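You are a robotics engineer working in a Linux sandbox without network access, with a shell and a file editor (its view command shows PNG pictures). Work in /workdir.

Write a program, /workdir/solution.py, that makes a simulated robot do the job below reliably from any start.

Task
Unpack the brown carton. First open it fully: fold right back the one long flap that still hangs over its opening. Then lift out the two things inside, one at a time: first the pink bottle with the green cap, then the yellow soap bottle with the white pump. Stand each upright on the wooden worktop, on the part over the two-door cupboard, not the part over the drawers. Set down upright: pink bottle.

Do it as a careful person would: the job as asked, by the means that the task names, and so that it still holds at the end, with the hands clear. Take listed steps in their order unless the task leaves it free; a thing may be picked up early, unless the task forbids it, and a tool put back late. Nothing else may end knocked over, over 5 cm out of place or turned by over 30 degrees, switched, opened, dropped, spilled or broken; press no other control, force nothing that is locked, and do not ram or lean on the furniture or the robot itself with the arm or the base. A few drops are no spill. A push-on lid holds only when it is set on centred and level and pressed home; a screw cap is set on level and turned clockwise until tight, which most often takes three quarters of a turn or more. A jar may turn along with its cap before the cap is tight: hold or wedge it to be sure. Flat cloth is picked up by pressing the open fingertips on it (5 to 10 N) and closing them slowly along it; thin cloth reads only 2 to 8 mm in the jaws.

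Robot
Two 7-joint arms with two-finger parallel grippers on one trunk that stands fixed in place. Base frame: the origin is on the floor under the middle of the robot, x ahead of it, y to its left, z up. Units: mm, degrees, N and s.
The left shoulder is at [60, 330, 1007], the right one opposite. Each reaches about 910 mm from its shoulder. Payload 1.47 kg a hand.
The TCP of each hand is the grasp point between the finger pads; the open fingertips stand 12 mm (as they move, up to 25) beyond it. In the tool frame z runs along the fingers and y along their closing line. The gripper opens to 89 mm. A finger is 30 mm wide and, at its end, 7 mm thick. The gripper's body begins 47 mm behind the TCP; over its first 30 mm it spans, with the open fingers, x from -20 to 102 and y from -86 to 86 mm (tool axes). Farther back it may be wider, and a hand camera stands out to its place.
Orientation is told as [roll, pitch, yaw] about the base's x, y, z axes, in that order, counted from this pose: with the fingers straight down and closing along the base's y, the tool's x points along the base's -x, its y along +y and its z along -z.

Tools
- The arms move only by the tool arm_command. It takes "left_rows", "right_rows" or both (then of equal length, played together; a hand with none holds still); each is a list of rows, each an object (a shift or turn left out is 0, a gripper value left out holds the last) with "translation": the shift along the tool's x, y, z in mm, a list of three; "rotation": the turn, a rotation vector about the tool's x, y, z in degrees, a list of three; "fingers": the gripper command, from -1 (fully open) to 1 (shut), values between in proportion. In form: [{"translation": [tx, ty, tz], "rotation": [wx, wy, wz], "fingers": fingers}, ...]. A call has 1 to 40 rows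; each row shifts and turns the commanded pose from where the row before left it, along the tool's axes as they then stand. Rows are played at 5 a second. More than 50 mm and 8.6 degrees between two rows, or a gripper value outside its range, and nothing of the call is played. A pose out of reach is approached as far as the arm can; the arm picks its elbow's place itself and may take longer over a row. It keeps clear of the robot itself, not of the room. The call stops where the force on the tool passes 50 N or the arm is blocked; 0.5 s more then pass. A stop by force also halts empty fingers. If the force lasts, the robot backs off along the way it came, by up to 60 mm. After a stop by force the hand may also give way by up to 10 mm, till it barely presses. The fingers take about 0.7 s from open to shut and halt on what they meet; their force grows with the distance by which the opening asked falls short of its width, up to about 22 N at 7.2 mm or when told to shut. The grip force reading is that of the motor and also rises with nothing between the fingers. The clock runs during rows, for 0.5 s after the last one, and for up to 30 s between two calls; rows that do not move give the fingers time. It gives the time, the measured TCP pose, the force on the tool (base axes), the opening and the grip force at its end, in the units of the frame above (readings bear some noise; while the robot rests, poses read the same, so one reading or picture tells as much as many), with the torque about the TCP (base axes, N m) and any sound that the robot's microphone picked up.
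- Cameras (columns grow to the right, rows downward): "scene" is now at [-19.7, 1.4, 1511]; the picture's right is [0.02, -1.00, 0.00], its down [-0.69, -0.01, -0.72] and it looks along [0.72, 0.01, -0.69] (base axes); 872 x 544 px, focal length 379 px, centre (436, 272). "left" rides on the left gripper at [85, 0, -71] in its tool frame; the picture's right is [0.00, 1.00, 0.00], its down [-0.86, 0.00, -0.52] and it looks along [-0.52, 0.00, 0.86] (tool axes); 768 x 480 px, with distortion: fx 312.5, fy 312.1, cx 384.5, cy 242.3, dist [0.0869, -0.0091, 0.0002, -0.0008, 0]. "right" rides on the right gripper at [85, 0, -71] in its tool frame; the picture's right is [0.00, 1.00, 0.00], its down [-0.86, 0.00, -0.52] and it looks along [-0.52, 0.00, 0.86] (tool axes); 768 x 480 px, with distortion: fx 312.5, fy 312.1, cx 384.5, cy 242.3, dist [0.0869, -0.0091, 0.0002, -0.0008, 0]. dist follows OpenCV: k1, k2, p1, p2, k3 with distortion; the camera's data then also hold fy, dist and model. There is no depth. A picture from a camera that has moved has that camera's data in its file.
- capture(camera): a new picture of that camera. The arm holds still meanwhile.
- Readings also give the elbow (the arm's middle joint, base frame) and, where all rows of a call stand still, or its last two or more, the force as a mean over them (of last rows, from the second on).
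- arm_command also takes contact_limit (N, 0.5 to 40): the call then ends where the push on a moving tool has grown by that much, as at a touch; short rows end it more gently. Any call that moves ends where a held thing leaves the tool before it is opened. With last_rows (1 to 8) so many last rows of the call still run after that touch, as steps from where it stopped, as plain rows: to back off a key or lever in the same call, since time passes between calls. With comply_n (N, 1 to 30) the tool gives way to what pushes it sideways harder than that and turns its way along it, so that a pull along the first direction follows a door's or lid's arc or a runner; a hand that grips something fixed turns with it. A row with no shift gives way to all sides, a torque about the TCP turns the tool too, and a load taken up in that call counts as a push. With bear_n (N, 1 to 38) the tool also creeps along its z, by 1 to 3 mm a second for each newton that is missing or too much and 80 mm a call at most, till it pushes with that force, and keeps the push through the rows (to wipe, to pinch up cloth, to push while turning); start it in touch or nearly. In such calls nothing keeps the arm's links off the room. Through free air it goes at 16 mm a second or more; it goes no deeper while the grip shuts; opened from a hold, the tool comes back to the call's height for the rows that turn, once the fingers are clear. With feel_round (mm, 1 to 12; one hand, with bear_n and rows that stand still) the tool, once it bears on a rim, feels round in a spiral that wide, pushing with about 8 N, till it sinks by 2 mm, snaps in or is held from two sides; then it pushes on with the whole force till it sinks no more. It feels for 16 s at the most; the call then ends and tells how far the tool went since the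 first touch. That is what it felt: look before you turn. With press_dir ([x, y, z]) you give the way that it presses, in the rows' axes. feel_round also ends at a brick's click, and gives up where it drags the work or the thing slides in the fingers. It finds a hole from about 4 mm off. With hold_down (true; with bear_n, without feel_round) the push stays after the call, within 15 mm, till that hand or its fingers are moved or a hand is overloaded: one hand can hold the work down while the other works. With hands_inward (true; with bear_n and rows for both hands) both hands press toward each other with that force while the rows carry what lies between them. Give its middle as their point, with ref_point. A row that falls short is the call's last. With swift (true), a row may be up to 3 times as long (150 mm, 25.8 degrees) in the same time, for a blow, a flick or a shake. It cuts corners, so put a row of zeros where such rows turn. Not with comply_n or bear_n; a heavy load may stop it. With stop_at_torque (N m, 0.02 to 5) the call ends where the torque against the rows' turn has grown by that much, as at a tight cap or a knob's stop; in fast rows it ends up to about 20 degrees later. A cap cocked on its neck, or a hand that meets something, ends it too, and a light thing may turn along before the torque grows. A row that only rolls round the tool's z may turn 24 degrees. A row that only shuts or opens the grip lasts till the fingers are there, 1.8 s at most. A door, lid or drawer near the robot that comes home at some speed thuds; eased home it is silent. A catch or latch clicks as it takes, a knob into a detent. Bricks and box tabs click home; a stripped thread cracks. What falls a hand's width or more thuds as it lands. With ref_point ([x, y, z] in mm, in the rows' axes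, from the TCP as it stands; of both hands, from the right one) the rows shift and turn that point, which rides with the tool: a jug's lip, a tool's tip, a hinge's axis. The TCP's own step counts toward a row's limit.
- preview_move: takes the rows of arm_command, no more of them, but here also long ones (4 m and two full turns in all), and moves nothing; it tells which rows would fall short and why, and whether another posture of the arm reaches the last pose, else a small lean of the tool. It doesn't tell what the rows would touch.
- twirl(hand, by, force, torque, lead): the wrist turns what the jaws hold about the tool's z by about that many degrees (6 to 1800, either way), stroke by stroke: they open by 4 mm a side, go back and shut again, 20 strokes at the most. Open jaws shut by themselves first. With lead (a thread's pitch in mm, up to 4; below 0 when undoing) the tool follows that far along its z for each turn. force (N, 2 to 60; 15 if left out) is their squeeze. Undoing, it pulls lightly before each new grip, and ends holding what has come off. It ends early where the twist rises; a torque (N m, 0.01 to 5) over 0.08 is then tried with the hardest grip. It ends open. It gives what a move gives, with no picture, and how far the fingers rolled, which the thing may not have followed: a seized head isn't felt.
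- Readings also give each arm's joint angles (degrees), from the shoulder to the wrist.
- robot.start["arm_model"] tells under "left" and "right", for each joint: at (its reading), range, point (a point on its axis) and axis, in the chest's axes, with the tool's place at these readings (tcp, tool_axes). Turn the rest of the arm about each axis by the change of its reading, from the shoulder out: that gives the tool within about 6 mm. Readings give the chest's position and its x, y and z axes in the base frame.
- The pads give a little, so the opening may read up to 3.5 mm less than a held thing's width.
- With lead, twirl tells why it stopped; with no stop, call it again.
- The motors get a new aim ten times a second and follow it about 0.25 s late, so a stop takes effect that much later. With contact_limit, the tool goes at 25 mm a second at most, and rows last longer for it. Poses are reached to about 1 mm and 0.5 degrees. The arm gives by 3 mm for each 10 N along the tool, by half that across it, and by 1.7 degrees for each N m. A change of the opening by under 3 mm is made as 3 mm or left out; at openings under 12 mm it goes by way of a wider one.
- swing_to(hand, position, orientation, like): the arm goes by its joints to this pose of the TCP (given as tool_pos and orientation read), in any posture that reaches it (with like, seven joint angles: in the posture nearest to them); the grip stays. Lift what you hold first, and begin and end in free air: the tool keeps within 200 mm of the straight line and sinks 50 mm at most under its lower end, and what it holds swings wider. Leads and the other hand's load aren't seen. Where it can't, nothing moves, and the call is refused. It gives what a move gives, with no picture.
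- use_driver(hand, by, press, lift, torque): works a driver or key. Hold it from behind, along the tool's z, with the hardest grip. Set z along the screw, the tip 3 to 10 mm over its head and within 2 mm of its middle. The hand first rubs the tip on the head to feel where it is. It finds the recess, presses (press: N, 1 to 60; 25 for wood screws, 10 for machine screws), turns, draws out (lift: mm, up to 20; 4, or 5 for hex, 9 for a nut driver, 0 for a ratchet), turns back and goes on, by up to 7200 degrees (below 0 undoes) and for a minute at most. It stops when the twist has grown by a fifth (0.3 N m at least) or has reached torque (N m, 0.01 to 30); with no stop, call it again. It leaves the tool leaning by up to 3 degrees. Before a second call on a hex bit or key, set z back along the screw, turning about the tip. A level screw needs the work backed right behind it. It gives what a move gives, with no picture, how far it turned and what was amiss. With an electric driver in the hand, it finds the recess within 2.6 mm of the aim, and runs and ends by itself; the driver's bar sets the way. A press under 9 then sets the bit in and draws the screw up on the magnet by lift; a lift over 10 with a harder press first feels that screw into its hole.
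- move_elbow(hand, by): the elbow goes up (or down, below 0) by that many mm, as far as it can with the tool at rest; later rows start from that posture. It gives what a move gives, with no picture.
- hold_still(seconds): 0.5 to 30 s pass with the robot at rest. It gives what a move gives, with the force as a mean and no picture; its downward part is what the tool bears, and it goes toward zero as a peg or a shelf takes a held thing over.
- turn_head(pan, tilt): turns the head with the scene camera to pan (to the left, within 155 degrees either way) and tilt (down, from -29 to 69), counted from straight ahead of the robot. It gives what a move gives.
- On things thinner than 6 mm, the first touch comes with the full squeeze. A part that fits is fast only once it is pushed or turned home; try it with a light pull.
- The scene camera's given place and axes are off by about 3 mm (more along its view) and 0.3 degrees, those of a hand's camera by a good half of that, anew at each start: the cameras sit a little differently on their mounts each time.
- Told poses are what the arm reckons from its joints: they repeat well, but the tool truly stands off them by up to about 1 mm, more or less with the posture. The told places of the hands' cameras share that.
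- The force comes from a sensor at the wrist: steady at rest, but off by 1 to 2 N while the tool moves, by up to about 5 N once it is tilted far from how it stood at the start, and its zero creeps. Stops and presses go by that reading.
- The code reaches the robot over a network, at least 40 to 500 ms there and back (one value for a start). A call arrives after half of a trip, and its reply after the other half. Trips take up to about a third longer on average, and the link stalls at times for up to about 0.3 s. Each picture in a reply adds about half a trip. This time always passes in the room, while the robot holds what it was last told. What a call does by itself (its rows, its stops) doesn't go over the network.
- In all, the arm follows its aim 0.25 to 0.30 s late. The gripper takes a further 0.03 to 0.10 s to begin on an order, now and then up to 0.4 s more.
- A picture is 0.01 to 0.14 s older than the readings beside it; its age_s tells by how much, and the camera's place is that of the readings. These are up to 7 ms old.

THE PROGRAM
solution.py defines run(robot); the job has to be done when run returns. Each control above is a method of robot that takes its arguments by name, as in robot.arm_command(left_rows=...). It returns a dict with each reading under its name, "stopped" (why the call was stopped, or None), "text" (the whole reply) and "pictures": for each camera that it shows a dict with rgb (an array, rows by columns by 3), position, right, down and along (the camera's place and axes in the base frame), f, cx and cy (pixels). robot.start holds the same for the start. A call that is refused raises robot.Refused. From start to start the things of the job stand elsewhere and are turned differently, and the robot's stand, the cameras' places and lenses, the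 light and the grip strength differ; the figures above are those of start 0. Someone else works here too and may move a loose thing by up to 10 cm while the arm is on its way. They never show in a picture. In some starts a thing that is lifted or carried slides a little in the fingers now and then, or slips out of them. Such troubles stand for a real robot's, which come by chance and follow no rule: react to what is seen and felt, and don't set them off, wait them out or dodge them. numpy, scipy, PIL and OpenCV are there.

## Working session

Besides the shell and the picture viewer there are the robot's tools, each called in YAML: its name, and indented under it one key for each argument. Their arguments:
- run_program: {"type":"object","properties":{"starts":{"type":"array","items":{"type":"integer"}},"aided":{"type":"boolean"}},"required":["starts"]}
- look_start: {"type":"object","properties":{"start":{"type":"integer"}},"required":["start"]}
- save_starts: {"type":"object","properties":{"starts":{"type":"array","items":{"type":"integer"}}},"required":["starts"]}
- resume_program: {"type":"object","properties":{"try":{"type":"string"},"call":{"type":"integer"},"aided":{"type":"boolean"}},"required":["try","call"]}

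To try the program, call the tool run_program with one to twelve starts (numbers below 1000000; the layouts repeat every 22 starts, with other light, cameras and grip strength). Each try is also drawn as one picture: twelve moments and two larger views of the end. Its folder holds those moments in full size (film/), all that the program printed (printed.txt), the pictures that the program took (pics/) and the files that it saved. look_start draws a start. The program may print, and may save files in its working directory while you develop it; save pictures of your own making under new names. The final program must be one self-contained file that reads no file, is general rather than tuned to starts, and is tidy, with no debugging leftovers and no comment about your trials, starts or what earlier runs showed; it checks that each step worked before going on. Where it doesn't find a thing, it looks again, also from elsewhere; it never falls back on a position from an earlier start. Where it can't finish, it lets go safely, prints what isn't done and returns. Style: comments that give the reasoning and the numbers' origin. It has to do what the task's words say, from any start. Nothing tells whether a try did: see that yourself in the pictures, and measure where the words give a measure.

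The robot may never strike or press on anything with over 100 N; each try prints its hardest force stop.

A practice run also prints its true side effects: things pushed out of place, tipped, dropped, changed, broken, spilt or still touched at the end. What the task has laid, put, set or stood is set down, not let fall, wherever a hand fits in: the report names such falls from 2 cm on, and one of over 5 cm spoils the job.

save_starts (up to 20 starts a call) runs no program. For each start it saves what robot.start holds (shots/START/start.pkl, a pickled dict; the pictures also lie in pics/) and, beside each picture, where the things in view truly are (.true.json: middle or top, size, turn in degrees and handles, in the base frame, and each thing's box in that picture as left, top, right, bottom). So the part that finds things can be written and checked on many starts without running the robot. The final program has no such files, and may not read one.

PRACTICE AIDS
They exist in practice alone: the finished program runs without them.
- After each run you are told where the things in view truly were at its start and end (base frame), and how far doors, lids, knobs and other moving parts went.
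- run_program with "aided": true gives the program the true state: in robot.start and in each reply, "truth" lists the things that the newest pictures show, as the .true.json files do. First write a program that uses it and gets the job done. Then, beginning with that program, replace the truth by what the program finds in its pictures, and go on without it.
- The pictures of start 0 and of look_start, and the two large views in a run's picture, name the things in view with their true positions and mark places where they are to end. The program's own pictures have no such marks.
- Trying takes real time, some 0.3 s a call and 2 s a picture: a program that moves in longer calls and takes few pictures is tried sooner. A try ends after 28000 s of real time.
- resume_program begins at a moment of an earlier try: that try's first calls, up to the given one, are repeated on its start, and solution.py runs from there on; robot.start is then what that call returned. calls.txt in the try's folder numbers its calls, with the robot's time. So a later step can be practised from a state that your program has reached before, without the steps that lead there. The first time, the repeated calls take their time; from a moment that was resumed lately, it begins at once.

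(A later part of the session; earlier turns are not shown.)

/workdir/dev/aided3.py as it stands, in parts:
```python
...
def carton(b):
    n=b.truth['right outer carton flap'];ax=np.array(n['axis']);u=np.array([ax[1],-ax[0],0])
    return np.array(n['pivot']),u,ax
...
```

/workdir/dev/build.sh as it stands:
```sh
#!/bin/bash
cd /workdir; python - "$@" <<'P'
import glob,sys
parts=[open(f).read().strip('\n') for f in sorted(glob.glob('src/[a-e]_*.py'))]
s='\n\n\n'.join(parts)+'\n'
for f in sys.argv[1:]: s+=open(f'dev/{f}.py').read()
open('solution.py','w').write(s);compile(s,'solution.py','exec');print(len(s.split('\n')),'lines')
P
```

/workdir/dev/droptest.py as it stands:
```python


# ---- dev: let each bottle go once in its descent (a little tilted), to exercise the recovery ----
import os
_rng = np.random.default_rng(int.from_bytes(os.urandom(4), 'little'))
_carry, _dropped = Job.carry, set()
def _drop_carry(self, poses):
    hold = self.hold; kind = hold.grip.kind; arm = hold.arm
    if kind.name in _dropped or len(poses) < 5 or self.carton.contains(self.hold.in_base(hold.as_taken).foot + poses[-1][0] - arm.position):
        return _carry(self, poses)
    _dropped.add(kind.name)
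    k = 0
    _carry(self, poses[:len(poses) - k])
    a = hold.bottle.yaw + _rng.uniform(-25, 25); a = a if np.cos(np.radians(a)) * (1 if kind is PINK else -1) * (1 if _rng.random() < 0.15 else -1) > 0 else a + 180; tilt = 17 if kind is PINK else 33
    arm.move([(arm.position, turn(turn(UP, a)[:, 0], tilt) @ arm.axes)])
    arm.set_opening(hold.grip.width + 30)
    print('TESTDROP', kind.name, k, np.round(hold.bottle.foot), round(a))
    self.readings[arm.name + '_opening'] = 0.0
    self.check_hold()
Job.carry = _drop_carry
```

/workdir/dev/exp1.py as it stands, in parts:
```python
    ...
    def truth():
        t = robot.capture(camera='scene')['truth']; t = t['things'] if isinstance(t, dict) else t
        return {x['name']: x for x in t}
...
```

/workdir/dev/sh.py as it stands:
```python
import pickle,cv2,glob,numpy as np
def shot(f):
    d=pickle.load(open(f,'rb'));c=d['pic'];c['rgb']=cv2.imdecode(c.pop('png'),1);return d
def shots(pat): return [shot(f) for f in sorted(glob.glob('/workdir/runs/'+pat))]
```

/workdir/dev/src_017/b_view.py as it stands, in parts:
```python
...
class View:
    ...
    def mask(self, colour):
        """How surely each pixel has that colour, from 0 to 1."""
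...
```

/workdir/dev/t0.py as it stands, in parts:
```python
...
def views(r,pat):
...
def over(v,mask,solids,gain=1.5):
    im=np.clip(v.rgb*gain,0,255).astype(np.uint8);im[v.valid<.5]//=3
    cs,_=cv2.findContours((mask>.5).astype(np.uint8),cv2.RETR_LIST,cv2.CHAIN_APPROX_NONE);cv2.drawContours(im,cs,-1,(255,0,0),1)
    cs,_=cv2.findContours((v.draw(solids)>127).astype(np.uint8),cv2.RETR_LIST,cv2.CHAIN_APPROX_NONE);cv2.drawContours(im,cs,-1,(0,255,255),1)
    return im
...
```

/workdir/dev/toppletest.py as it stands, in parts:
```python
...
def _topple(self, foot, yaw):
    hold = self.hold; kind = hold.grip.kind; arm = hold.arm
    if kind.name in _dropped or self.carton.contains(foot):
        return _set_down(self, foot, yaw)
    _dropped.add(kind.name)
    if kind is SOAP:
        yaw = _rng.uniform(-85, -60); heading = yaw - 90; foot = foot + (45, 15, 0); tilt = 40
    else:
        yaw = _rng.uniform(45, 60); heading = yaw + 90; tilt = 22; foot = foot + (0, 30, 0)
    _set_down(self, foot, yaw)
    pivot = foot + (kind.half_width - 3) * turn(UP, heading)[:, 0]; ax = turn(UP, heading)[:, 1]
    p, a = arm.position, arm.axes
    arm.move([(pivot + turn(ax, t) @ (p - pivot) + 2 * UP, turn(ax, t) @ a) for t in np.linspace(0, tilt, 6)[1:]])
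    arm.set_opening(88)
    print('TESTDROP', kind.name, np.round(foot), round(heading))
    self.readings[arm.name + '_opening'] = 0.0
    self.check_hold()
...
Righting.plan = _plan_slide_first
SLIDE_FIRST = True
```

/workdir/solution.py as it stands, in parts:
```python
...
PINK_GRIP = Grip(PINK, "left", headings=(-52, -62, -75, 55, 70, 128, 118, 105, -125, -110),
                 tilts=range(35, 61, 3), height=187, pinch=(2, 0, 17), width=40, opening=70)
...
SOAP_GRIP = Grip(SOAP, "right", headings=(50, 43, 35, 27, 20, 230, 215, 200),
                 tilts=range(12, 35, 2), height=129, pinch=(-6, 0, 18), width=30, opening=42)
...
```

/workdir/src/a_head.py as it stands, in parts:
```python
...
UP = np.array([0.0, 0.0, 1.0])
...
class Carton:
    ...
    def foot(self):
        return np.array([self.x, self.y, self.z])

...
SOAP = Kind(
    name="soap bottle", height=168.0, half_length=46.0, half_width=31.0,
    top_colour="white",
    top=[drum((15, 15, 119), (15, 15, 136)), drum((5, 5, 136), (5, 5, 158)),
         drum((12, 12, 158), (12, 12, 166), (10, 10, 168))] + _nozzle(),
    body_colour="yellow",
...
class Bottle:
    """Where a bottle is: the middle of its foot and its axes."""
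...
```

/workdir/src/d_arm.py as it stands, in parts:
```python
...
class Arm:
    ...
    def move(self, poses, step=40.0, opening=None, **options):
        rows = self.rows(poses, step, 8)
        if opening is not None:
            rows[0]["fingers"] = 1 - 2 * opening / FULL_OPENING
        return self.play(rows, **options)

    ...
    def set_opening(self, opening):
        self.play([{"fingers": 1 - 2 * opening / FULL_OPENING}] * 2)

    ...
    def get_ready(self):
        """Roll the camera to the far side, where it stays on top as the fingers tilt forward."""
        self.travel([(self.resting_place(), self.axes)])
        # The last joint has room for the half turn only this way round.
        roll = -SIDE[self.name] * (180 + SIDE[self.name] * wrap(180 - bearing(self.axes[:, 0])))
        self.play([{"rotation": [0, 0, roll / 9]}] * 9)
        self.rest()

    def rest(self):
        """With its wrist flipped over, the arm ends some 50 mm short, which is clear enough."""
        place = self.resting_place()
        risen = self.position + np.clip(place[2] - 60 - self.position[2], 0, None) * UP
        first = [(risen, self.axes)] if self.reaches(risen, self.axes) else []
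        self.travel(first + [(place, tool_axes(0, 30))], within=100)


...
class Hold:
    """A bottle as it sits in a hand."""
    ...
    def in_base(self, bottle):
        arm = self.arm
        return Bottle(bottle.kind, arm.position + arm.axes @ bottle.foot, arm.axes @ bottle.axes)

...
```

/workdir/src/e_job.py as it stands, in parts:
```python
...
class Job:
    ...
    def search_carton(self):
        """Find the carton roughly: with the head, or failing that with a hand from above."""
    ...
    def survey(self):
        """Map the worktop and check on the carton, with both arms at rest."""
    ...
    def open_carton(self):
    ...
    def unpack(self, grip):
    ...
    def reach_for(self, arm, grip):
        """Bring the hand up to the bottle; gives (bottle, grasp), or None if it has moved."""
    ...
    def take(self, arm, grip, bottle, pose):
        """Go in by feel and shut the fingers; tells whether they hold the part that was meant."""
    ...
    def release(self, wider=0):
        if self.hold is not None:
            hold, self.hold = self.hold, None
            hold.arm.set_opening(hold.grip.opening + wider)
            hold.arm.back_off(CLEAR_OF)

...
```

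View /tmp/f1.png

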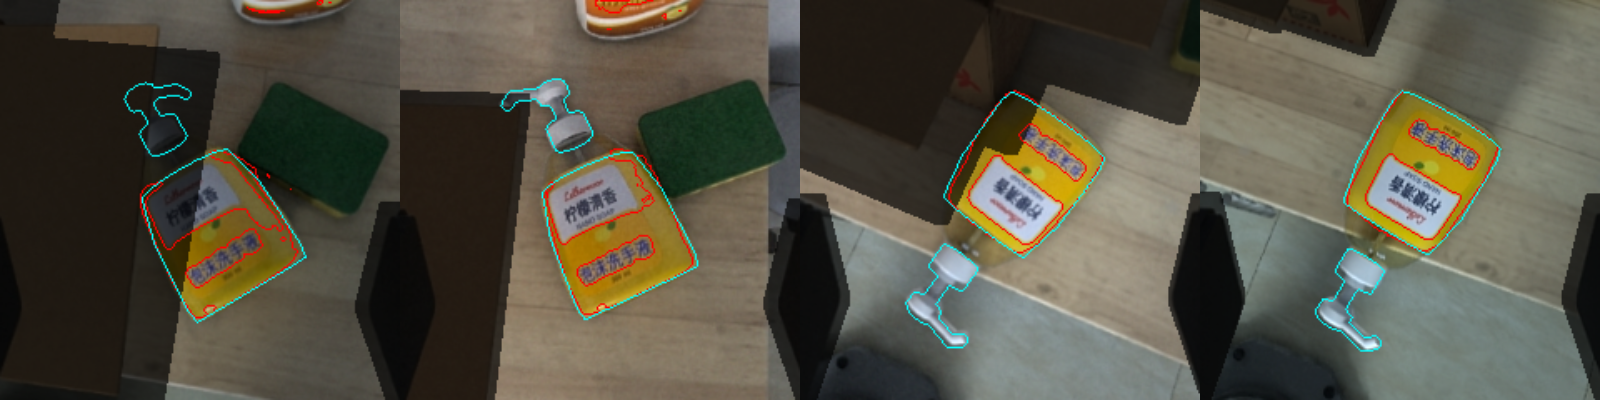

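```bash
cd /workdir; sed -i 's/^SLIDE_FIRST = True/SLIDE_FIRST = False/; s/foot = foot + (45, 15, 0); tilt = 40/foot = foot + (25, 20, 0); tilt = 38/' dev/toppletest.py; dev/build.sh toppletest logwrap
```

```text
1650 lines
```

run_program:
  starts: [144,145,149]
  aided: true

```text
start 144: the program ran to its end; ended at 136 s after 61 calls; force stops 0; side effects: none; picture: runs/025_start144/film.png
truly, at the start (base frame, mm): right outer carton flap middle [776.0, -81.0, 1076.0], turned to 35.0 degrees (shut 0.0, open 170.0); conditioner bottle middle [730.0, -31.0, 972.0], turned 0.0 degrees; supply cupboard worktop top [798.0, 50.0, 870.0], turned -90.0 degrees; hand soap bottle middle [730.0, -131.0, 945.0], turned 0.0 degrees; left outer carton flap middle [616.0, -81.0, 1060.0], turned to 170.0 degrees (shut 0.0, open 170.0); rear inner carton flap middle [730.0, 70.0, 1056.0], turned to 170.0 degrees (shut 0.0, open 170.0); conditioner bottle flip lid middle [730.0, -31.0, 1075.0], turned to -0.0 degrees (shut 0.0, open 150.0); front inner carton flap middle [730.0, -232.0, 1056.0], turned to 170.0 degrees (shut 0.0, open 170.0); soap pump middle [724.0, -135.0, 1033.0], slid to -0.0 (shut 0.0, open 13.0)
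truly, at the end (base frame, mm): right outer carton flap middle [844.0, -81.0, 1060.0], turned to 170.0 degrees (shut 0.0, open 170.0); conditioner bottle middle [730.0, 193.0, 967.0], turned -75.0 degrees; supply cupboard worktop top [798.0, 50.0, 870.0], turned -90.0 degrees; hand soap bottle middle [730.0, -131.0, 945.0], turned 0.0 degrees; conditioner bottle flip lid middle [730.0, 193.0, 1070.0], turned to -0.0 degrees (shut 0.0, open 150.0); rear inner carton flap middle [730.0, 70.0, 1056.0], turned to 170.0 degrees (shut 0.0, open 170.0); rubber stamp middle [670.0, 390.0, 909.0], turned -90.0 degrees; stock card middle [630.0, 230.0, 870.0], turned -88.0 degrees; left outer carton flap middle [616.0, -81.0, 1060.0], turned to 170.0 degrees (shut 0.0, open 170.0)
truly, parts that move: right outer carton flap turns from 0 (shut) to 170 (open) degrees: 35 at the start, 35 to 170 on the way, 170 at the end; left outer carton flap turns from 0 (shut) to 170 (open) degrees: 170 at the start, 170 to 170 on the way, 170 at the end; rear inner carton flap turns from 0 (shut) to 170 (open) degrees: 170 at the start, 170 to 170 on the way, 170 at the end; conditioner bottle flip lid turns from 0 (shut) to 150 (open) degrees: -0 at the start, -0 to -0 on the way, -0 at the end; front inner carton flap turns from 0 (shut) to 170 (open) degrees: 170 at the start, 170 to 170 on the way, 170 at the end; soap pump slides from 0 (shut) to 13 (open) mm: -0 at the start, -0 to -0 on the way, -0 at the end; spray bottle trigger turns from 0 (shut) to 20 (open) degrees: -0 at the start, -0 to -0 on the way, -0 at the end; ink pad lid turns from 0 (shut) to 180 (open) degrees: 180 at the start, 180 to 180 on the way, 180 at the end
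TESTDROP pink bottle [742. 197. 870.] 147
Looking for it, as the pink bottle slipped out of the fingers.
While letting go: the left hand didn't get there: out of reach.
Stopped, as the left hand didn't get there: out of reach. Not done: stand the pink bottle on the worktop; stand the soap bottle on the worktop.

start 145: the program ran to its end; ended at 126 s after 70 calls; force stops 0; side effects: stamp was pushed out of place; picture: runs/025_start145/film.png
truly, at the start (base frame, mm): right outer carton flap middle [776.0, 20.0, 1076.0], turned to 35.0 degrees (shut 0.0, open 170.0); conditioner bottle middle [730.0, 70.0, 972.0], turned 0.0 degrees; hand soap bottle middle [730.0, -30.0, 945.0], turned 0.0 degrees; left outer carton flap middle [616.0, 20.0, 1060.0], turned to 170.0 degrees (shut 0.0, open 170.0); front inner carton flap middle [730.0, -131.0, 1056.0], turned to 170.0 degrees (shut 0.0, open 170.0); soap pump middle [724.0, -34.0, 1033.0], slid to -0.0 (shut 0.0, open 13.0)
truly, at the end (base frame, mm): right outer carton flap middle [844.0, 20.0, 1060.0], turned to 170.0 degrees (shut 0.0, open 170.0); conditioner bottle middle [714.0, 323.0, 967.0], turned -97.0 degrees; hand soap bottle middle [730.0, -30.0, 945.0], turned 0.0 degrees; conditioner bottle flip lid middle [714.0, 323.0, 1070.0], turned to -0.0 degrees (shut 0.0, open 150.0); rear inner carton flap middle [730.0, 171.0, 1056.0], turned to 170.0 degrees (shut 0.0, open 170.0); left outer carton flap middle [616.0, 20.0, 1060.0], turned to 170.0 degrees (shut 0.0, open 170.0); stock card middle [630.0, 230.0, 870.0], turned -88.0 degrees; rubber stamp middle [640.0, 526.0, 909.0], turned -88.0 degrees; ink pad middle [794.0, 370.0, 877.0], turned -90.0 degrees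; print key middle [733.0, 601.0, 934.0], slid to -0.0 (shut 0.0, open 2.0); soap pump middle [724.0, -34.0, 1033.0], slid to -0.0 (shut 0.0, open 13.0); ink pad lid middle [866.0, 370.0, 873.0], turned to 180.0 degrees (shut 0.0, open 180.0); printed carton middle [730.0, 20.0, 961.0], turned 0.0 degrees
truly, parts that move: right outer carton flap turns from 0 (shut) to 170 (open) degrees: 35 at the start, 35 to 170 on the way, 170 at the end; left outer carton flap turns from 0 (shut) to 170 (open) degrees: 170 at the start, 170 to 170 on the way, 170 at the end; front inner carton flap turns from 0 (shut) to 170 (open) degrees: 170 at the start, 170 to 170 on the way, 170 at the end; soap pump slides from 0 (shut) to 13 (open) mm: -0 at the start, -0 to -0 on the way, -0 at the end; conditioner bottle flip lid turns from 0 (shut) to 150 (open) degrees: -0 at the start, -0 to -0 on the way, -0 at the end; rear inner carton flap turns from 0 (shut) to 170 (open) degrees: 170 at the start, 170 to 170 on the way, 170 at the end; spray bottle trigger turns from 0 (shut) to 20 (open) degrees: -0 at the start, -0 to -0 on the way, -0 at the end; ink pad lid turns from 0 (shut) to 180 (open) degrees: 180 at the start, 180 to 180 on the way, 180 at the end
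TESTDROP pink bottle [742. 300. 872.] 138
Looking for it, as the pink bottle slipped out of the fingers.
While letting go: the left hand didn't get there: out of reach.
Stopped, as the left hand didn't get there: out of reach. Not done: stand the pink bottle on the worktop; stand the soap bottle on the worktop.

start 149: the program ran to its end; ended at 155 s after 88 calls; force stops 0; side effects: hand soap tipped; hand soap was dropped, not set down; hand soap bottle was let fall 10 cm into its place; picture: runs/025_start149/film.png
truly, at the start (base frame, mm): right outer carton flap middle [743.0, -100.0, 1076.0], turned to 35.0 degrees (shut 0.0, open 170.0); conditioner bottle middle [697.0, -50.0, 972.0], turned 0.0 degrees; hand soap bottle middle [697.0, -150.0, 945.0], turned 0.0 degrees; left outer carton flap middle [583.0, -100.0, 1060.0], turned to 170.0 degrees (shut 0.0, open 170.0); rear inner carton flap middle [697.0, 51.0, 1056.0], turned to 170.0 degrees (shut 0.0, open 170.0); conditioner bottle flip lid middle [697.0, -50.0, 1075.0], turned to -0.0 degrees (shut 0.0, open 150.0)
truly, at the end (base frame, mm): right outer carton flap middle [810.0, -85.0, 1060.0], turned to 170.0 degrees (shut 0.0, open 170.0); conditioner bottle middle [606.0, 337.0, 967.0], turned 2.0 degrees; supply cupboard worktop top [798.0, 0.0, 870.0], turned -90.0 degrees; conditioner bottle flip lid middle [606.0, 337.0, 1070.0], turned to -0.0 degrees (shut 0.0, open 150.0); front inner carton flap middle [694.0, -234.0, 1056.0], turned to 170.0 degrees (shut 0.0, open 170.0); left outer carton flap middle [583.0, -81.0, 1060.0], turned to 170.0 degrees (shut 0.0, open 170.0)
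truly, parts that move: right outer carton flap turns from 0 (shut) to 170 (open) degrees: 35 at the start, 35 to 170 on the way, 170 at the end; left outer carton flap turns from 0 (shut) to 170 (open) degrees: 170 at the start, 170 to 170 on the way, 170 at the end; rear inner carton flap turns from 0 (shut) to 170 (open) degrees: 170 at the start, 170 to 170 on the way, 170 at the end; conditioner bottle flip lid turns from 0 (shut) to 150 (open) degrees: -0 at the start, -0 to 0.1 on the way, -0 at the end; front inner carton flap turns from 0 (shut) to 170 (open) degrees: 170 at the start, 170 to 170 on the way, 170 at the end; soap pump slides from 0 (shut) to 13 (open) mm: -0 at the start, -0 to -0 on the way, -0 at the end; spray bottle trigger turns from 0 (shut) to 20 (open) degrees: -0 at the start, -0 to -0 on the way, -0 at the end; ink pad lid turns from 0 (shut) to 180 (open) degrees: 180 at the start, 180 to 180 on the way, 180 at the end
TESTDROP pink bottle [741. 174. 870.] 138
Looking for it, as the pink bottle slipped out of the fingers.
The soap bottle slipped out of the fingers; taking it again.
The soap bottle slipped out of the fingers; taking it again.
Stopped, as the soap bottle isn't seen standing in the carton. Not done: stand the soap bottle on the worktop.
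```

```bash
cd /workdir; for r in 144 145; do echo == $r; sed -n '/search_worktop/,$p' runs/025_start$r/log.txt | grep -E 'find_fallen|handling|slide_bottle|raise_bottle|feel_down|rest<|search_worktop<stand_up l|plan ' | sed -E 's/: the (force|commanded).*//' | cut -c1-200; done; echo == 149; sed -n '/plan_grasp/,$p' runs/025_start149/log.txt | grep -E ' r [0-9]+ t |fit_top|plan_' | sed -E 's/; the commanded.*//' | cut -c1-230 | head -48
```

```text
== 144
search_worktop<stand_up l 11 t 87.5 [695.2, 180.3, 1180.9] [0.3, 44.7, 167.0] F [-1.1, 0.2, 0.7] op 88.7 q [ 43   5 -31  97   5  34  -3] 
     find_fallen roll 90 [733.5 197.2 870.3 150.2   0. ] 2.80s
can_follow<plan preview_move ok
     plan 0.3s
     handling [563.4 289.7 905.1] z [0.37, 0.13, -0.92] goal [734.  191.  870.3  15.2  90. ]
raise_bottle<stand_up l 10 t 94.6 [549.1, 285.2, 940.5] [-18.7, 14.3, 145.5] F [-1.0, 0.0, 0.3] op 62.9 q [ 41  -7 -32 135 -27  32  -4] 
take<raise_bottle l 4 t 97.0 [563.4, 289.8, 904.6] [-18.7, 14.3, 145.5] F [-0.5, 0.2, 0.0] op 62.9 q [ 40   0 -34 135 -24  25  -6] 
raise_bottle<stand_up l 28 t 114.0 [720.9, 189.9, 1084.1] [-0.7, -74.6, -2.2] F [-0.8, 0.2, -3.1] op 40.8 q [  39   13  -30  102 -148    9  -23] 
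feel_down<raise_bottle l 22 t 116.7 [721.1, 192.6, 1071.2] [1.5, -75.4, -4.2] F [-1.4, 0.5, -0.7] op 40.8 q [  38   13  -28  104 -151   12  -20] stopped in row 9 (left hand)
raise_bottle<stand_up l 1 t 121.2 [653.0, 195.2, 1120.8] [1.4, -75.3, -4.2] F [-1.5, 0.4, -0.2] op 61.9 q [  40   -4  -28  118 -134   13  -45] 
rest<stand_up l 25 t 126.7 [361.1, 381.0, 1244.6] [15.3, 27.7, -162.4] F [-0.6, 0.5, -0.3] op 61.9 q [  12  -19  -21   87 -175  -82 -176] 
search_worktop<stand_up l 10 t 129.4 [507.5, 297.8, 1215.6] [10.4, 36.0, -173.0] F [-1.0, 0.0, 0.0] op 88.7 q [  50   -2  -48   77 -176  -67 -175] 
     find_fallen roll 0 [728.8 189.6 870.3 273.8  90. ] 1.29s
rest<stand_up l 7 t 133.0 [498.6, 302.2, 1217.0] [10.4, 35.5, -173.0] F [-1.0, 0.3, 0.1] op 88.7 q [  43   -3  -40   78 -176  -68 -175] 
rest<let_go l 6 t 134.4 [498.7, 301.2, 1217.0] [10.4, 35.5, -173.0] F [-0.9, 0.4, -0.2] op 88.7 q [  41   -3  -39   78 -176  -68 -175] 
rest<let_go r 2 t 135.7 [329.8, -400.0, 1250.2] [0.3, 30.2, -179.7] F [0.0, 0.2, 0.2] op 88.7 q [  2 -53  -9 120  -5  82  -7] 
== 145
search_worktop<stand_up l 10 t 78.3 [693.1, 273.2, 1185.0] [0.3, 45.0, 174.9] F [-0.1, -0.1, 0.6] op 88.7 q [  2   1   4 101   1  33   0] 
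     find_fallen roll 90 [716.9 306.9 872.5 127.2   0. ] 2.81s
can_follow<plan preview_move ok
     plan 0.1s
     handling [599.8 461.1 908. ] z [0.16, -0.21, -0.97] goal [714.  322.  872.5  -7.8  90. ]
raise_bottle<stand_up l 10 t 85.2 [592.1, 471.6, 946.1] [-0.1, 15.0, 127.3] F [-0.1, -0.2, 0.2] op 62.0 q [-12  13  -9 106  19  58 -83] 
take<raise_bottle l 5 t 87.5 [599.8, 460.3, 908.3] [-0.1, 15.1, 127.3] F [-0.2, -0.2, 0.1] op 62.0 q [-11  16  -8 108  21  52 -84] 
raise_bottle<stand_up l 28 t 105.3 [700.7, 323.8, 1085.5] [-0.4, -75.0, -7.6] F [-0.1, 0.1, -2.8] op 40.9 q [  54   44  -86  119  -45  -59 -108] 
feel_down<raise_bottle l 22 t 109.0 [700.5, 324.1, 1066.3] [0.5, -74.9, -8.2] F [0.1, 0.0, -2.3] op 40.9 q [  53   46  -84  120  -42  -60 -110] stopped in row 15 (left hand)
raise_bottle<stand_up l 1 t 112.8 [633.0, 333.3, 1122.6] [0.4, -74.8, -8.2] F [-0.2, -0.1, 0.4] op 62.0 q [  69   39 -103  129  -54  -61 -108] 
rest<stand_up l 24 t 117.6 [399.4, 383.0, 1237.0] [31.5, 17.4, -141.7] F [-0.2, -0.3, 0.3] op 62.0 q [ 144   11 -175   86 -150  -84 -176] 
search_worktop<stand_up l 7 t 120.0 [607.4, 333.9, 1193.7] [11.7, 40.4, -167.6] F [-0.2, -0.1, 0.4] op 88.7 q [ 171  -14 -173   63 -176  -61 -174] 
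     find_fallen roll 0 [712.6 323.1 872.5 255.6  90. ] 1.48s
rest<stand_up l 9 t 122.8 [601.6, 334.1, 1195.0] [11.7, 40.5, -167.5] F [-0.2, 0.1, 0.4] op 88.7 q [ 171  -13 -172   65 -176  -61 -175] 
rest<let_go l 9 t 123.9 [597.7, 333.9, 1196.0] [11.6, 39.9, -167.6] F [-0.1, -0.1, 0.3] op 88.7 q [ 171  -13 -172   65 -176  -62 -174] 
rest<let_go r 2 t 125.8 [329.1, -400.9, 1250.2] [-0.2, 29.8, 179.7] F [-0.5, 0.0, -0.1] op 88.7 q [  1 -53  -9 120  -4  83  -7] 
== 149
     plan_grasp [ 688.1  -40.7 1075.2] heading -54 tilt 35 gap 18.6 0.15s
     fit_top [694.8 -49.3 875.4] yaw 2.1 0.95 0.01s
     fit_top [694.8 -49.6 875.4] yaw 0.2 0.94 0.01s
     plan_place [741.5 144.  870.4] yaw 11 room 56 0.73s
look_inside<reach_for r 11 t 114.3 [669.3, -180.6, 1200.4] [0.1, 50.1, -130.0] F [-0.2, -0.4, 0.1] op 41.7 q [ 29   5 -26  92  46  54 -65] 
     fit_top [ 695.6 -150.4  875.4] yaw 0.0 0.94 0.06s
     plan_grasp [ 697.  -148.7 1023.3] heading 50 tilt 12 gap 10.6 0.32s
reach_for<unpack r 5 t 116.7 [688.4, -158.5, 1081.9] [0.2, 11.7, -130.1] F [0.0, 0.2, 0.1] op 41.7 q [ 29  32 -26  59  22  83 -44] 
     fit_top [ 694.6 -151.8  875.4] yaw -0.2 0.91 0.03s
     fit_top [ 695.4 -150.7  875.4] yaw -0.2 0.90 0.04s
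     plan_place [ 613.5 -352.   870.4] yaw -30 room 64 0.60s
take<unpack r 6 t 121.3 [697.4, -148.2, 1022.6] [-0.3, 12.1, -130.2] F [-0.1, -0.4, 0.2] op 41.7 q [ 32  34 -28  68  24  74 -46] 
set_opening<take r 2 t 122.6 [697.4, -148.2, 1022.5] [-0.3, 12.1, -130.2] F [0.5, -0.5, 0.5] op 30.9 q [ 32  34 -28  68  24  74 -46] 
lift<unpack r 4 t 124.2 [697.2, -148.1, 1073.1] [-0.3, 12.2, -130.1] F [-0.4, 0.0, 0.0] op 0.0 q [ 29  35 -27  56  24  83 -44] stopped in row 4 (right hand): the held thing left the tool
set_opening<release r 2 t 125.6 [697.1, -148.2, 1072.9] [-0.3, 12.1, -130.2] F [-0.5, -0.3, 0.2] op 42.0 q [ 28  35 -27  56  24  83 -44] 
back_off<release r 4 t 127.2 [688.0, -159.9, 1140.8] [-0.3, 12.1, -130.2] F [-0.6, -0.5, -0.3] op 42.0 q [ 20  42 -25  32  26  99 -41] 
look_inside<reach_for r 5 t 128.8 [670.0, -178.7, 1200.7] [0.2, 50.0, -130.2] F [0.1, 0.0, 0.1] op 42.0 q [ 27   4 -23  92  46  53 -64] 
     fit_top [ 686.7 -151.   875.4] yaw 0.4 0.94 0.06s
     plan_grasp [ 688.  -149.4 1023.3] heading 50 tilt 12 gap 7.8 0.32s
reach_for<unpack r 5 t 131.8 [680.0, -159.7, 1083.3] [-0.3, 12.2, -129.6] F [-0.1, -0.5, -0.1] op 42.0 q [ 30  30 -27  63  22  82 -45] 
     fit_top [ 685.8 -151.7  875.4] yaw -0.0 0.91 0.02s
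     fit_top [ 686.5 -151.2  875.4] yaw 0.3 0.91 0.03s
     plan_place [ 613.5 -352.   870.4] yaw -30 room 64 0.59s
take<unpack r 7 t 135.8 [687.6, -149.2, 1022.6] [0.0, 11.8, -129.5] F [-0.1, -0.2, 0.1] op 42.0 q [ 32  31 -26  71  22  72 -46] 
set_opening<take r 2 t 137.8 [688.6, -149.4, 1023.4] [0.1, 11.8, -129.5] F [0.7, -0.5, 1.6] op 30.3 q [ 31  31 -26  71  22  72 -46] 
lift<unpack r 4 t 139.4 [687.3, -148.8, 1071.4] [0.1, 11.8, -129.5] F [-0.4, -0.5, -3.3] op 30.3 q [ 29  32 -26  62  21  81 -44] 
lift<unpack r 5 t 140.8 [672.9, -153.4, 1180.5] [3.4, 16.5, -128.8] F [-0.5, -0.3, 0.3] op 0.0 q [ 26  30 -24  47  21  90 -42] stopped in row 4 (right hand): the held thing left the tool
set_opening<release r 2 t 142.2 [673.3, -153.1, 1180.3] [3.2, 16.3, -128.9] F [0.0, 0.0, 0.0] op 42.3 q [ 26  30 -24  46  21  91 -42] 
back_off<release r 4 t 143.5 [664.4, -160.1, 1216.3] [3.5, 16.5, -128.8] F [-0.3, -0.5, 0.3] op 42.3 q [ 19  38 -22  26  24 103 -39] 
look_inside<reach_for r 5 t 145.2 [669.1, -180.0, 1201.3] [0.1, 50.2, -130.2] F [-0.5, -0.2, -0.5] op 42.3 q [ 28   4 -25  92  46  54 -64] 
     fit_top [672.3 -96.1 875.4] yaw 21.3 0.44 0.05s
     fit_top [672.3 -95.9 875.4] yaw 23.1 0.44 0.06s
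look_inside<reach_for r 4 t 147.0 [632.0, -161.9, 1199.7] [0.1, 49.8, -156.4] F [0.4, -1.1, 0.0] op 42.3 q [ 30  -9 -14 112   9  28 -14] 
     fit_top [659.7 -85.7 875.4] yaw -115.6 0.49 0.06s
     fit_top [651.7 -69.1 875.4] yaw 90.1 0.53 0.06s
look_inside<reach_for r 7 t 149.4 [688.1, -145.4, 1203.2] [0.2, 50.3, -105.9] F [-0.8, -0.5, 1.3] op 42.3 q [ 17  24 -23  64  59  83 -80] 
     fit_top [678.3 -90.  875.4] yaw 0.3 0.59 0.06s
     fit_top [678.1 -90.6 875.4] yaw 69.5 0.42 0.07s
rest<let_go r 13 t 154.9 [329.8, -400.7, 1251.2] [0.2, 30.1, -179.9] F [0.1, -0.4, 0.1] op 42.3 q [ -3 -52  -8 120  -2  82 -10] 
```

View /workdir/runs/025_start149/film.png

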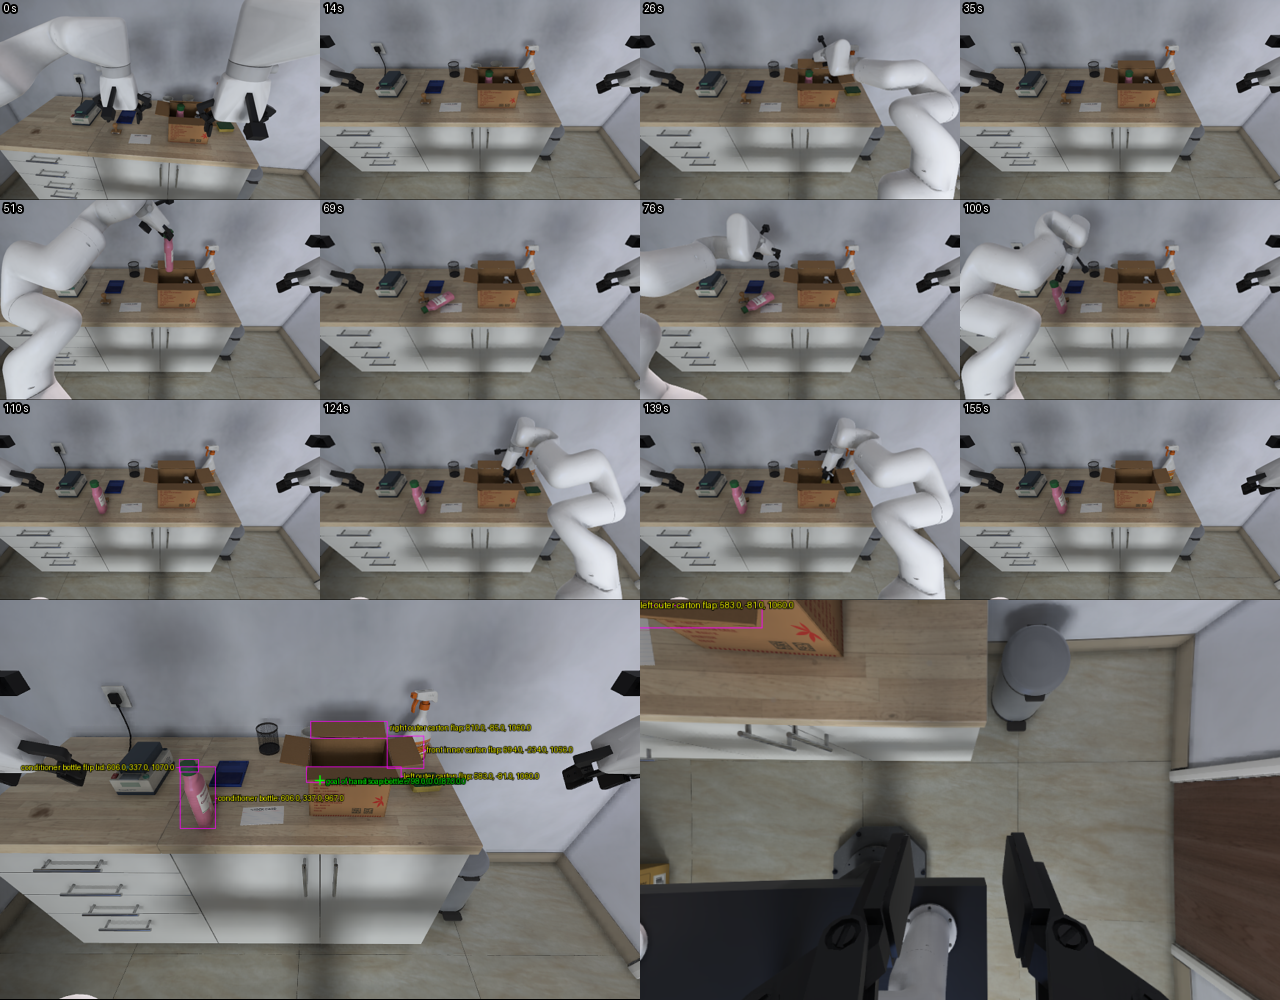

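```bash
cd /workdir; cat > /tmp/s1.py <<'E'
import re,glob
for f in sorted(glob.glob('runs/*/log.txt')):
    run=f.split('/')[1]
    if run[:3] in('006','007'): continue
    ev=[];z0=None
    for l in open(f):
        m=re.match(r'(\S+) ([lr]) (\d+) t (\S+) (\[[^]]*\]) (\[[^]]*\]) F (\[[^]]*\]) op (\S+)',l)
        if not m:
            k=re.match(r' +fit_sunk (\S+)',l)
            if k and z0: ev.append('s%d'%round(float(k.group(1))))
            continue
        who,h,n,t,p,o,F,op=m.groups();p=eval(p);op=float(op)
        if who.startswith('set_opening<take'): z0=p[2];ev.append('\n   %s %s z%.0f op%.0f:'%(run,h,z0,op))
        elif z0 and re.match('lift|carry|set_down|feel_down',who):
            tag='LOST' if 'left the tool' in l else 'TOUCH' if 'stopped' in l else ''
            ev.append('%s%+.0f/%.0f'%(tag or who[0],p[2]-z0+(5 if tag=='TOUCH' else 0),op))
        elif who.startswith('set_opening<rel'): z0=None
    for line in ' '.join(ev).split('\n'):
        if not line.strip(): continue
        T=re.findall(r'TOUCH([-+]\d+)',line);ops=set(re.findall(r'/(\d+)',line))
        odd='LOST' in line or (T and abs(int(T[-1]))>4) or not T or ops-{'30','31','40','41'}
        print(('*' if odd else '-')+line)
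E
python /tmp/s1.py > /tmp/s1.txt; grep -c '^-.* l z' /tmp/s1.txt; grep -c '^-.* r z' /tmp/s1.txt; grep '^\*' /tmp/s1.txt | grep -v -E '02[2-5]_start' | cut -c1-170; echo; grep '^-' /tmp/s1.txt | grep -o 'TOUCH[-+][0-9]*' | sort | uniq -c
```

```text
27
22
*   008_start7 l z1071 op40: l+219/40 c+220/40 c+35/40 TOUCH+14/40 
*   009_start103 l z1077 op41: LOST+78/0 
*   009_start103 r z1025 op30: LOST+221/0
*   009_start104 l z1075 op41: l+217/40 c+219/40 c+35/40 TOUCH+5/40 
*   009_start105 l z1071 op40: l+220/40 c+218/40 LOST+56/0
*   009_start108 l z1077 op41: l+219/41 c+216/41 c+35/41 TOUCH+5/41 
*   009_start108 r z1024 op31: l+224/30 c+218/30 c+44/24 TOUCH+15/24
*   009_start109 r z1026 op31: LOST+218/0
*   015_start105 r z1022 op31: l+37/31 l+82/31 l+130/31 l+178/31 l+225/31 c+217/31 c+43/31 TOUCH+21/32 TOUCH+21/24
*   015_start109 l z1077 op40: s4 LOST+38/0 
*   015_start109 l z1076 op41: s2 l+41/41 s3 l+85/41 s3 l+131/41 s3 l+174/41 s4 l+220/41 s3 c+221/41 LOST+118/0
*   017_start121 r z1025 op30: LOST+49/0 
*   017_start121 r z1025 op30: LOST+49/0 
*   017_start129 l z1076 op41: s3 l+48/40 s4 l+217/40 s4 c+38/40 LOST+36/30 
*   017_start129 r z1024 op30: l+48/25 TOUCH+32/25 
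*   017_start129 r z1024 op30: l+50/30 l+223/30 LOST+118/0

     29 TOUCH+0
     10 TOUCH+1
      5 TOUCH+2
      1 TOUCH+3
      2 TOUCH+4
      2 TOUCH-0
```

```bash
cd /workdir
cat > dev/exp3.py <<'E'


# ---- dev: how deep can the collar be taken, and what does the hand camera see of a slide ----
import pickle
def run(robot):
    np.set_printoptions(precision=1, suppress=True, linewidth=250)
    job = Job(robot); n = [0]
    for arm in job.arms.values(): arm.get_ready()
    job.search_carton(); job.open_carton(); job.unpack(PINK_GRIP); job.survey()
    arm, grip = job.arms['right'], SOAP_GRIP
    def say(tag): print(tag, arm.position, 'op', arm.opening, 'F', job.readings['right_force'], (job.readings['stopped'] or '')[:20])
    def shot(tag):
        r = robot.capture(camera='right'); pic = dict(r['pictures']['right']); pic['png'] = cv2.imencode('.png', np.asarray(pic.pop('rgb')))[1]
        t = r['truth']; t = t['things'] if isinstance(t, dict) else t; t = {x['name']: x for x in t}
        b = job.hold.in_base(job.hold.as_taken)
        pickle.dump(dict(pic=pic, truth=t, read={k: v for k, v in job.readings.items() if k not in ('pictures', 'truth')}, casts=job.casts, foot=b.foot, axes=b.axes), open(f'{n[0]:02d}_{tag}_right.pkl', 'wb')); n[0] += 1
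    bottle, pose = job.reach_for(arm, grip)
    print('z', round(job.carton.z, 1)); job.take(arm, grip, bottle, pose); say('shut')
    arm.set_opening(34); say('loose')
    arm.move([(arm.position - 14 * UP, arm.axes)], step=1.2, contact_limit=2); say('felt')
    arm.set_opening(0); say('shut2')
    p0, a0 = arm.position, arm.axes
    job.hold = hold = Hold(arm, grip, bottle, (p0, a0))
    for up in (0, 7, 14):
        arm.set_opening(38); arm.move([(p0 + up * UP, a0)]); arm.set_opening(0); say(f'up{up}'); shot(f'shut{up}')
        arm.move([(p0 + (up + 50) * UP, a0)], step=15); shot(f'low{up}'); say(' low')
        if up != 7:
            way = hold.way(bottle.foot + 70 * UP, np.append(bottle.foot[:2], job.carrying_height), (bottle.yaw,) * 2)
            arm.move(way); shot(f'top{up}'); arm.move(way[::-1] + [(p0 + (up + 30) * UP, a0)])
        if not hold.firm: break
        arm.move([(p0 + (up - 3) * UP, a0)], step=3, contact_limit=2.5); say(' down')
    job.release(); arm.rest()
E
dev/build.sh exp3
```

```text
1597 lines
```

run_program:
  starts: [145,147,149]
  aided: true

```text
start 145: the program ran to its end; ended at 135 s after 79 calls; force stops 0; side effects: none; picture: runs/026_start145/film.png
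truly, at the start (base frame, mm): right outer carton flap middle [776.0, 20.0, 1076.0], turned to 35.0 degrees (shut 0.0, open 170.0); conditioner bottle middle [730.0, 70.0, 972.0], turned 0.0 degrees; hand soap bottle middle [730.0, -30.0, 945.0], turned 0.0 degrees; left outer carton flap middle [616.0, 20.0, 1060.0], turned to 170.0 degrees (shut 0.0, open 170.0); front inner carton flap middle [730.0, -131.0, 1056.0], turned to 170.0 degrees (shut 0.0, open 170.0); soap pump middle [724.0, -34.0, 1033.0], slid to -0.0 (shut 0.0, open 13.0)
truly, at the end (base frame, mm): right outer carton flap middle [844.0, 20.0, 1060.0], turned to 170.0 degrees (shut 0.0, open 170.0); conditioner bottle middle [740.0, 270.0, 967.0], turned 21.0 degrees; hand soap bottle middle [730.0, -29.0, 945.0], turned 2.0 degrees
truly, parts that move: right outer carton flap turns from 0 (shut) to 170 (open) degrees: 35 at the start, 35 to 170 on the way, 170 at the end; left outer carton flap turns from 0 (shut) to 170 (open) degrees: 170 at the start, 170 to 170 on the way, 170 at the end; front inner carton flap turns from 0 (shut) to 170 (open) degrees: 170 at the start, 170 to 170 on the way, 170 at the end; soap pump slides from 0 (shut) to 13 (open) mm: -0 at the start, -0 to -0 on the way, -0 at the end; conditioner bottle flip lid turns from 0 (shut) to 150 (open) degrees: -0 at the start, -0 to 0.1 on the way, -0 at the end; rear inner carton flap turns from 0 (shut) to 170 (open) degrees: 170 at the start, 170 to 170 on the way, 170 at the end; spray bottle trigger turns from 0 (shut) to 20 (open) degrees: -0 at the start, -0 to -0 on the way, -0 at the end; ink pad lid turns from 0 (shut) to 180 (open) degrees: 180 at the start, 180 to 180 on the way, 180 at the end
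z 872.4
shut [ 730.5  -29.5 1026.4] op 30.4 F [0.7, 0.1, 1.6] 
loose [ 730.3  -29.6 1025.2] op 34.4 F [-0.1, 0.0, -0.1] 
felt [ 730.4  -29.2 1016.9] op 34.4 F [-0.8, 0.4, 0.5] stopped in row 10 (r
shut2 [ 730.4  -29.  1017.9] op 31.6 F [-0.6, 0.9, 2.1] 
up0 [ 729.7  -29.5 1018.1] op 31.6 F [-1.0, 1.2, 2.3] 
 low [ 731.2  -29.1 1067.4] op 30.7 F [-0.5, 0.1, -3.6] 
 down [ 729.7  -27.9 1018.7] op 30.7 F [-0.3, 0.5, -2.1] stopped in row 13 (r
up7 [ 731.1  -29.4 1025.1] op 30.4 F [0.2, -0.3, 0.5] 
 low [ 729.9  -28.3 1074.5] op 30.4 F [-0.1, 0.1, -3.3] 
 down [ 730.8  -29.4 1025. ] op 30.4 F [-0.3, 0.2, -2.6] stopped in row 18 (r
up14 [ 730.2  -29.6 1031.8] op 30.4 F [0.2, -0.2, 0.3] 
 low [ 731.3  -29.3 1082.1] op 30.4 F [-0.2, -0.3, -3.6] 
 down [ 729.2  -28.8 1031.6] op 30.4 F [-0.2, 0.1, -1.9] stopped in row 12 (r

start 147: the program ran to its end; ended at 97 s after 61 calls; force stops 0; side effects: something was spilt; picture: runs/026_start147/film.png
truly, at the start (base frame, mm): right outer carton flap middle [654.0, -50.0, 1076.0], turned to 35.0 degrees (shut 0.0, open 170.0); conditioner bottle middle [608.0, 0.0, 972.0], turned 0.0 degrees; hand soap bottle middle [608.0, -100.0, 945.0], turned 0.0 degrees; left outer carton flap middle [494.0, -50.0, 1060.0], turned to 170.0 degrees (shut 0.0, open 170.0); front inner carton flap middle [608.0, -201.0, 1056.0], turned to 170.0 degrees (shut 0.0, open 170.0); soap pump middle [602.0, -104.0, 1033.0], slid to -0.0 (shut 0.0, open 13.0); conditioner bottle flip lid middle [608.0, 0.0, 1075.0], turned to -0.0 degrees (shut 0.0, open 150.0); rear inner carton flap middle [608.0, 101.0, 1056.0], turned to 170.0 degrees (shut 0.0, open 170.0); printed carton middle [608.0, -50.0, 961.0], turned 0.0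 degrees
truly, at the end (base frame, mm): right outer carton flap middle [722.0, -50.0, 1060.0], turned to 170.0 degrees (shut 0.0, open 170.0); conditioner bottle middle [745.0, 240.0, 967.0], turned 14.0 degrees; hand soap bottle middle [604.0, -98.0, 945.0], turned 0.0 degrees; front inner carton flap middle [608.0, -201.0, 1056.0], turned to 170.0 degrees (shut 0.0, open 170.0); left outer carton flap middle [494.0, -50.0, 1060.0], turned to 170.0 degrees (shut 0.0, open 170.0)
truly, parts that move: right outer carton flap turns from 0 (shut) to 170 (open) degrees: 35 at the start, 35 to 170 on the way, 170 at the end; left outer carton flap turns from 0 (shut) to 170 (open) degrees: 170 at the start, 170 to 170 on the way, 170 at the end; front inner carton flap turns from 0 (shut) to 170 (open) degrees: 170 at the start, 170 to 170 on the way, 170 at the end; soap pump slides from 0 (shut) to 13 (open) mm: -0 at the start, -0 to 11.4 on the way, -0 at the end; conditioner bottle flip lid turns from 0 (shut) to 150 (open) degrees: -0 at the start, -0 to 0.1 on the way, -0 at the end; rear inner carton flap turns from 0 (shut) to 170 (open) degrees: 170 at the start, 170 to 170 on the way, 170 at the end; spray bottle trigger turns from 0 (shut) to 20 (open) degrees: -0 at the start, -0 to -0 on the way, -0 at the end; ink pad lid turns from 0 (shut) to 180 (open) degrees: 180 at the start, 180 to 180 on the way, 180 at the end
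z 870.7
shut [ 611.4  -98.  1023.9] op 30.4 F [0.0, 0.2, -0.1] 
loose [ 611.4  -98.  1023.9] op 34.5 F [-0.1, 0.0, 0.0] 
felt [ 611.6  -97.5 1016.2] op 34.5 F [-0.7, 0.0, 0.2] stopped in row 10 (r
shut2 [ 611.3  -96.8 1017.2] op 30.8 F [-0.7, 1.2, 2.8] 
up0 [ 611.7  -97.2 1017.3] op 30.8 F [-0.2, 0.1, 1.4] 
 low [ 611.5  -96.7 1070. ] op 25.2 F [1.2, -0.7, 2.9]

start 149: the program ran to its end; ended at 123 s after 79 calls; force stops 0; side effects: none; picture: runs/026_start149/film.png
truly, at the start (base frame, mm): right outer carton flap middle [743.0, -100.0, 1076.0], turned to 35.0 degrees (shut 0.0, open 170.0); conditioner bottle middle [697.0, -50.0, 972.0], turned 0.0 degrees; hand soap bottle middle [697.0, -150.0, 945.0], turned 0.0 degrees; left outer carton flap middle [583.0, -100.0, 1060.0], turned to 170.0 degrees (shut 0.0, open 170.0); rear inner carton flap middle [697.0, 51.0, 1056.0], turned to 170.0 degrees (shut 0.0, open 170.0); conditioner bottle flip lid middle [697.0, -50.0, 1075.0], turned to -0.0 degrees (shut 0.0, open 150.0)
truly, at the end (base frame, mm): right outer carton flap middle [811.0, -100.0, 1060.0], turned to 170.0 degrees (shut 0.0, open 170.0); conditioner bottle middle [740.0, 151.0, 967.0], turned 9.0 degrees; hand soap bottle middle [683.0, -155.0, 945.0], turned 6.0 degrees; left outer carton flap middle [583.0, -100.0, 1060.0], turned to 170.0 degrees (shut 0.0, open 170.0); front inner carton flap middle [697.0, -251.0, 1056.0], turned to 170.0 degrees (shut 0.0, open 170.0)
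truly, parts that move: right outer carton flap turns from 0 (shut) to 170 (open) degrees: 35 at the start, 35 to 170 on the way, 170 at the end; left outer carton flap turns from 0 (shut) to 170 (open) degrees: 170 at the start, 170 to 170 on the way, 170 at the end; rear inner carton flap turns from 0 (shut) to 170 (open) degrees: 170 at the start, 170 to 170 on the way, 170 at the end; conditioner bottle flip lid turns from 0 (shut) to 150 (open) degrees: -0 at the start, -0 to 0.1 on the way, -0 at the end; front inner carton flap turns from 0 (shut) to 170 (open) degrees: 170 at the start, 170 to 170 on the way, 170 at the end; soap pump slides from 0 (shut) to 13 (open) mm: -0 at the start, -0 to -0 on the way, -0 at the end; spray bottle trigger turns from 0 (shut) to 20 (open) degrees: -0 at the start, -0 to -0 on the way, -0 at the end; ink pad lid turns from 0 (shut) to 180 (open) degrees: 180 at the start, 180 to 180 on the way, 180 at the end
z 870.2
shut [ 696.6 -148.3 1022.5] op 30.9 F [0.5, -0.5, 0.6] 
loose [ 695.6 -148.6 1022.3] op 34.5 F [-0.1, -0.9, -0.6] 
felt [ 696.  -148.6 1015. ] op 34.5 F [-0.4, -0.8, 0.8] stopped in row 10 (r
shut2 [ 695.4 -148.2 1016. ] op 31.5 F [-1.1, 0.2, 2.9] 
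up0 [ 695. -148. 1017.] op 30.9 F [-0.4, 0.6, 1.8] 
 low [ 695.2 -147.7 1064.8] op 30.9 F [-0.2, 0.0, -2.9] 
 down [ 696.1 -148.1 1017.4] op 30.9 F [-0.1, -0.5, -2.5] stopped in row 11 (r
up7 [ 695.4 -148.3 1023.1] op 30.3 F [-0.7, -0.8, 0.7] 
 low [ 695.5 -148.  1072.6] op 30.3 F [-0.4, 0.1, -3.3] 
 down [ 695.5 -147.7 1023.3] op 30.3 F [0.2, -0.6, -2.1] stopped in row 18 (r
up14 [ 694.7 -148.4 1029.9] op 30.0 F [0.1, -1.1, -0.1] 
 low [ 695.3 -147.9 1079.3] op 30.0 F [-0.2, -0.3, -3.9] 
 down [ 695.6 -147.8 1034.2] op 30.0 F [-0.6, -0.3, -2.4] stopped in row 12 (r
```

```bash
cd /workdir; cat > /tmp/k1.py <<'E'
exec(open('/workdir/dev/t0.py').read())
def V(r,pat):
    v=views(r,pat)[0];s=shot(glob.glob(f'runs/{r}/{pat}.pkl')[0]);v.b=Bottle(SOAP,s['foot'],s['axes']);return v
if __name__=='__main__':
    ims=[]
    for r,p in(('026_start147','*shut0*'),('026_start147','*low0*'),('026_start149','*low0*'),('026_start149','*low14*'),('026_start149','*top0*'),('026_start145','*shut0*'),('026_start145','*low14*'),('026_start145','*top0*')):
        v=V(r,p);im=over(v,v.mask('white'),v.b.top+v.b.body,1.3);ims.append(im[60:400,184:584]);print(r,p,v.truth.get('soap pump',{}).get('now'),v.truth.get('hand soap bottle',{}).get('centre'),v.b.foot)
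    cv2.imwrite('/tmp/f1.png',np.vstack([np.hstack(ims[i:i+4]) for i in (0,4)])[...,::-1])
E
python /tmp/k1.py
```

```text
026_start147 *shut0* -0.0 [609.0, -100.0, 945.0] [609.5 -99.9 875.8]
026_start147 *low0* 0.3 [609.0, -103.0, 946.0] [ 611.1 -100.7  928.5]
026_start149 *low0* -0.0 [696.0, -149.0, 994.0] [ 695.2 -151.6  924. ]
026_start149 *low14* -0.0 [696.0, -147.0, 994.0] [ 695.1 -150.9  938.5]
026_start149 *top0* -0.0 [681.0, -153.0, 1173.0] [ 695.2 -150.8 1103.5]
026_start145 *shut0* -0.0 [730.0, -30.0, 946.0] [729.4 -28.4 877.6]
026_start145 *low14* -0.0 [732.0, -28.0, 995.0] [731.8 -29.  941.6]
026_start145 *top0* -0.0 [715.0, -37.0, 1173.0] [ 730.7  -28.  1103.9]
```

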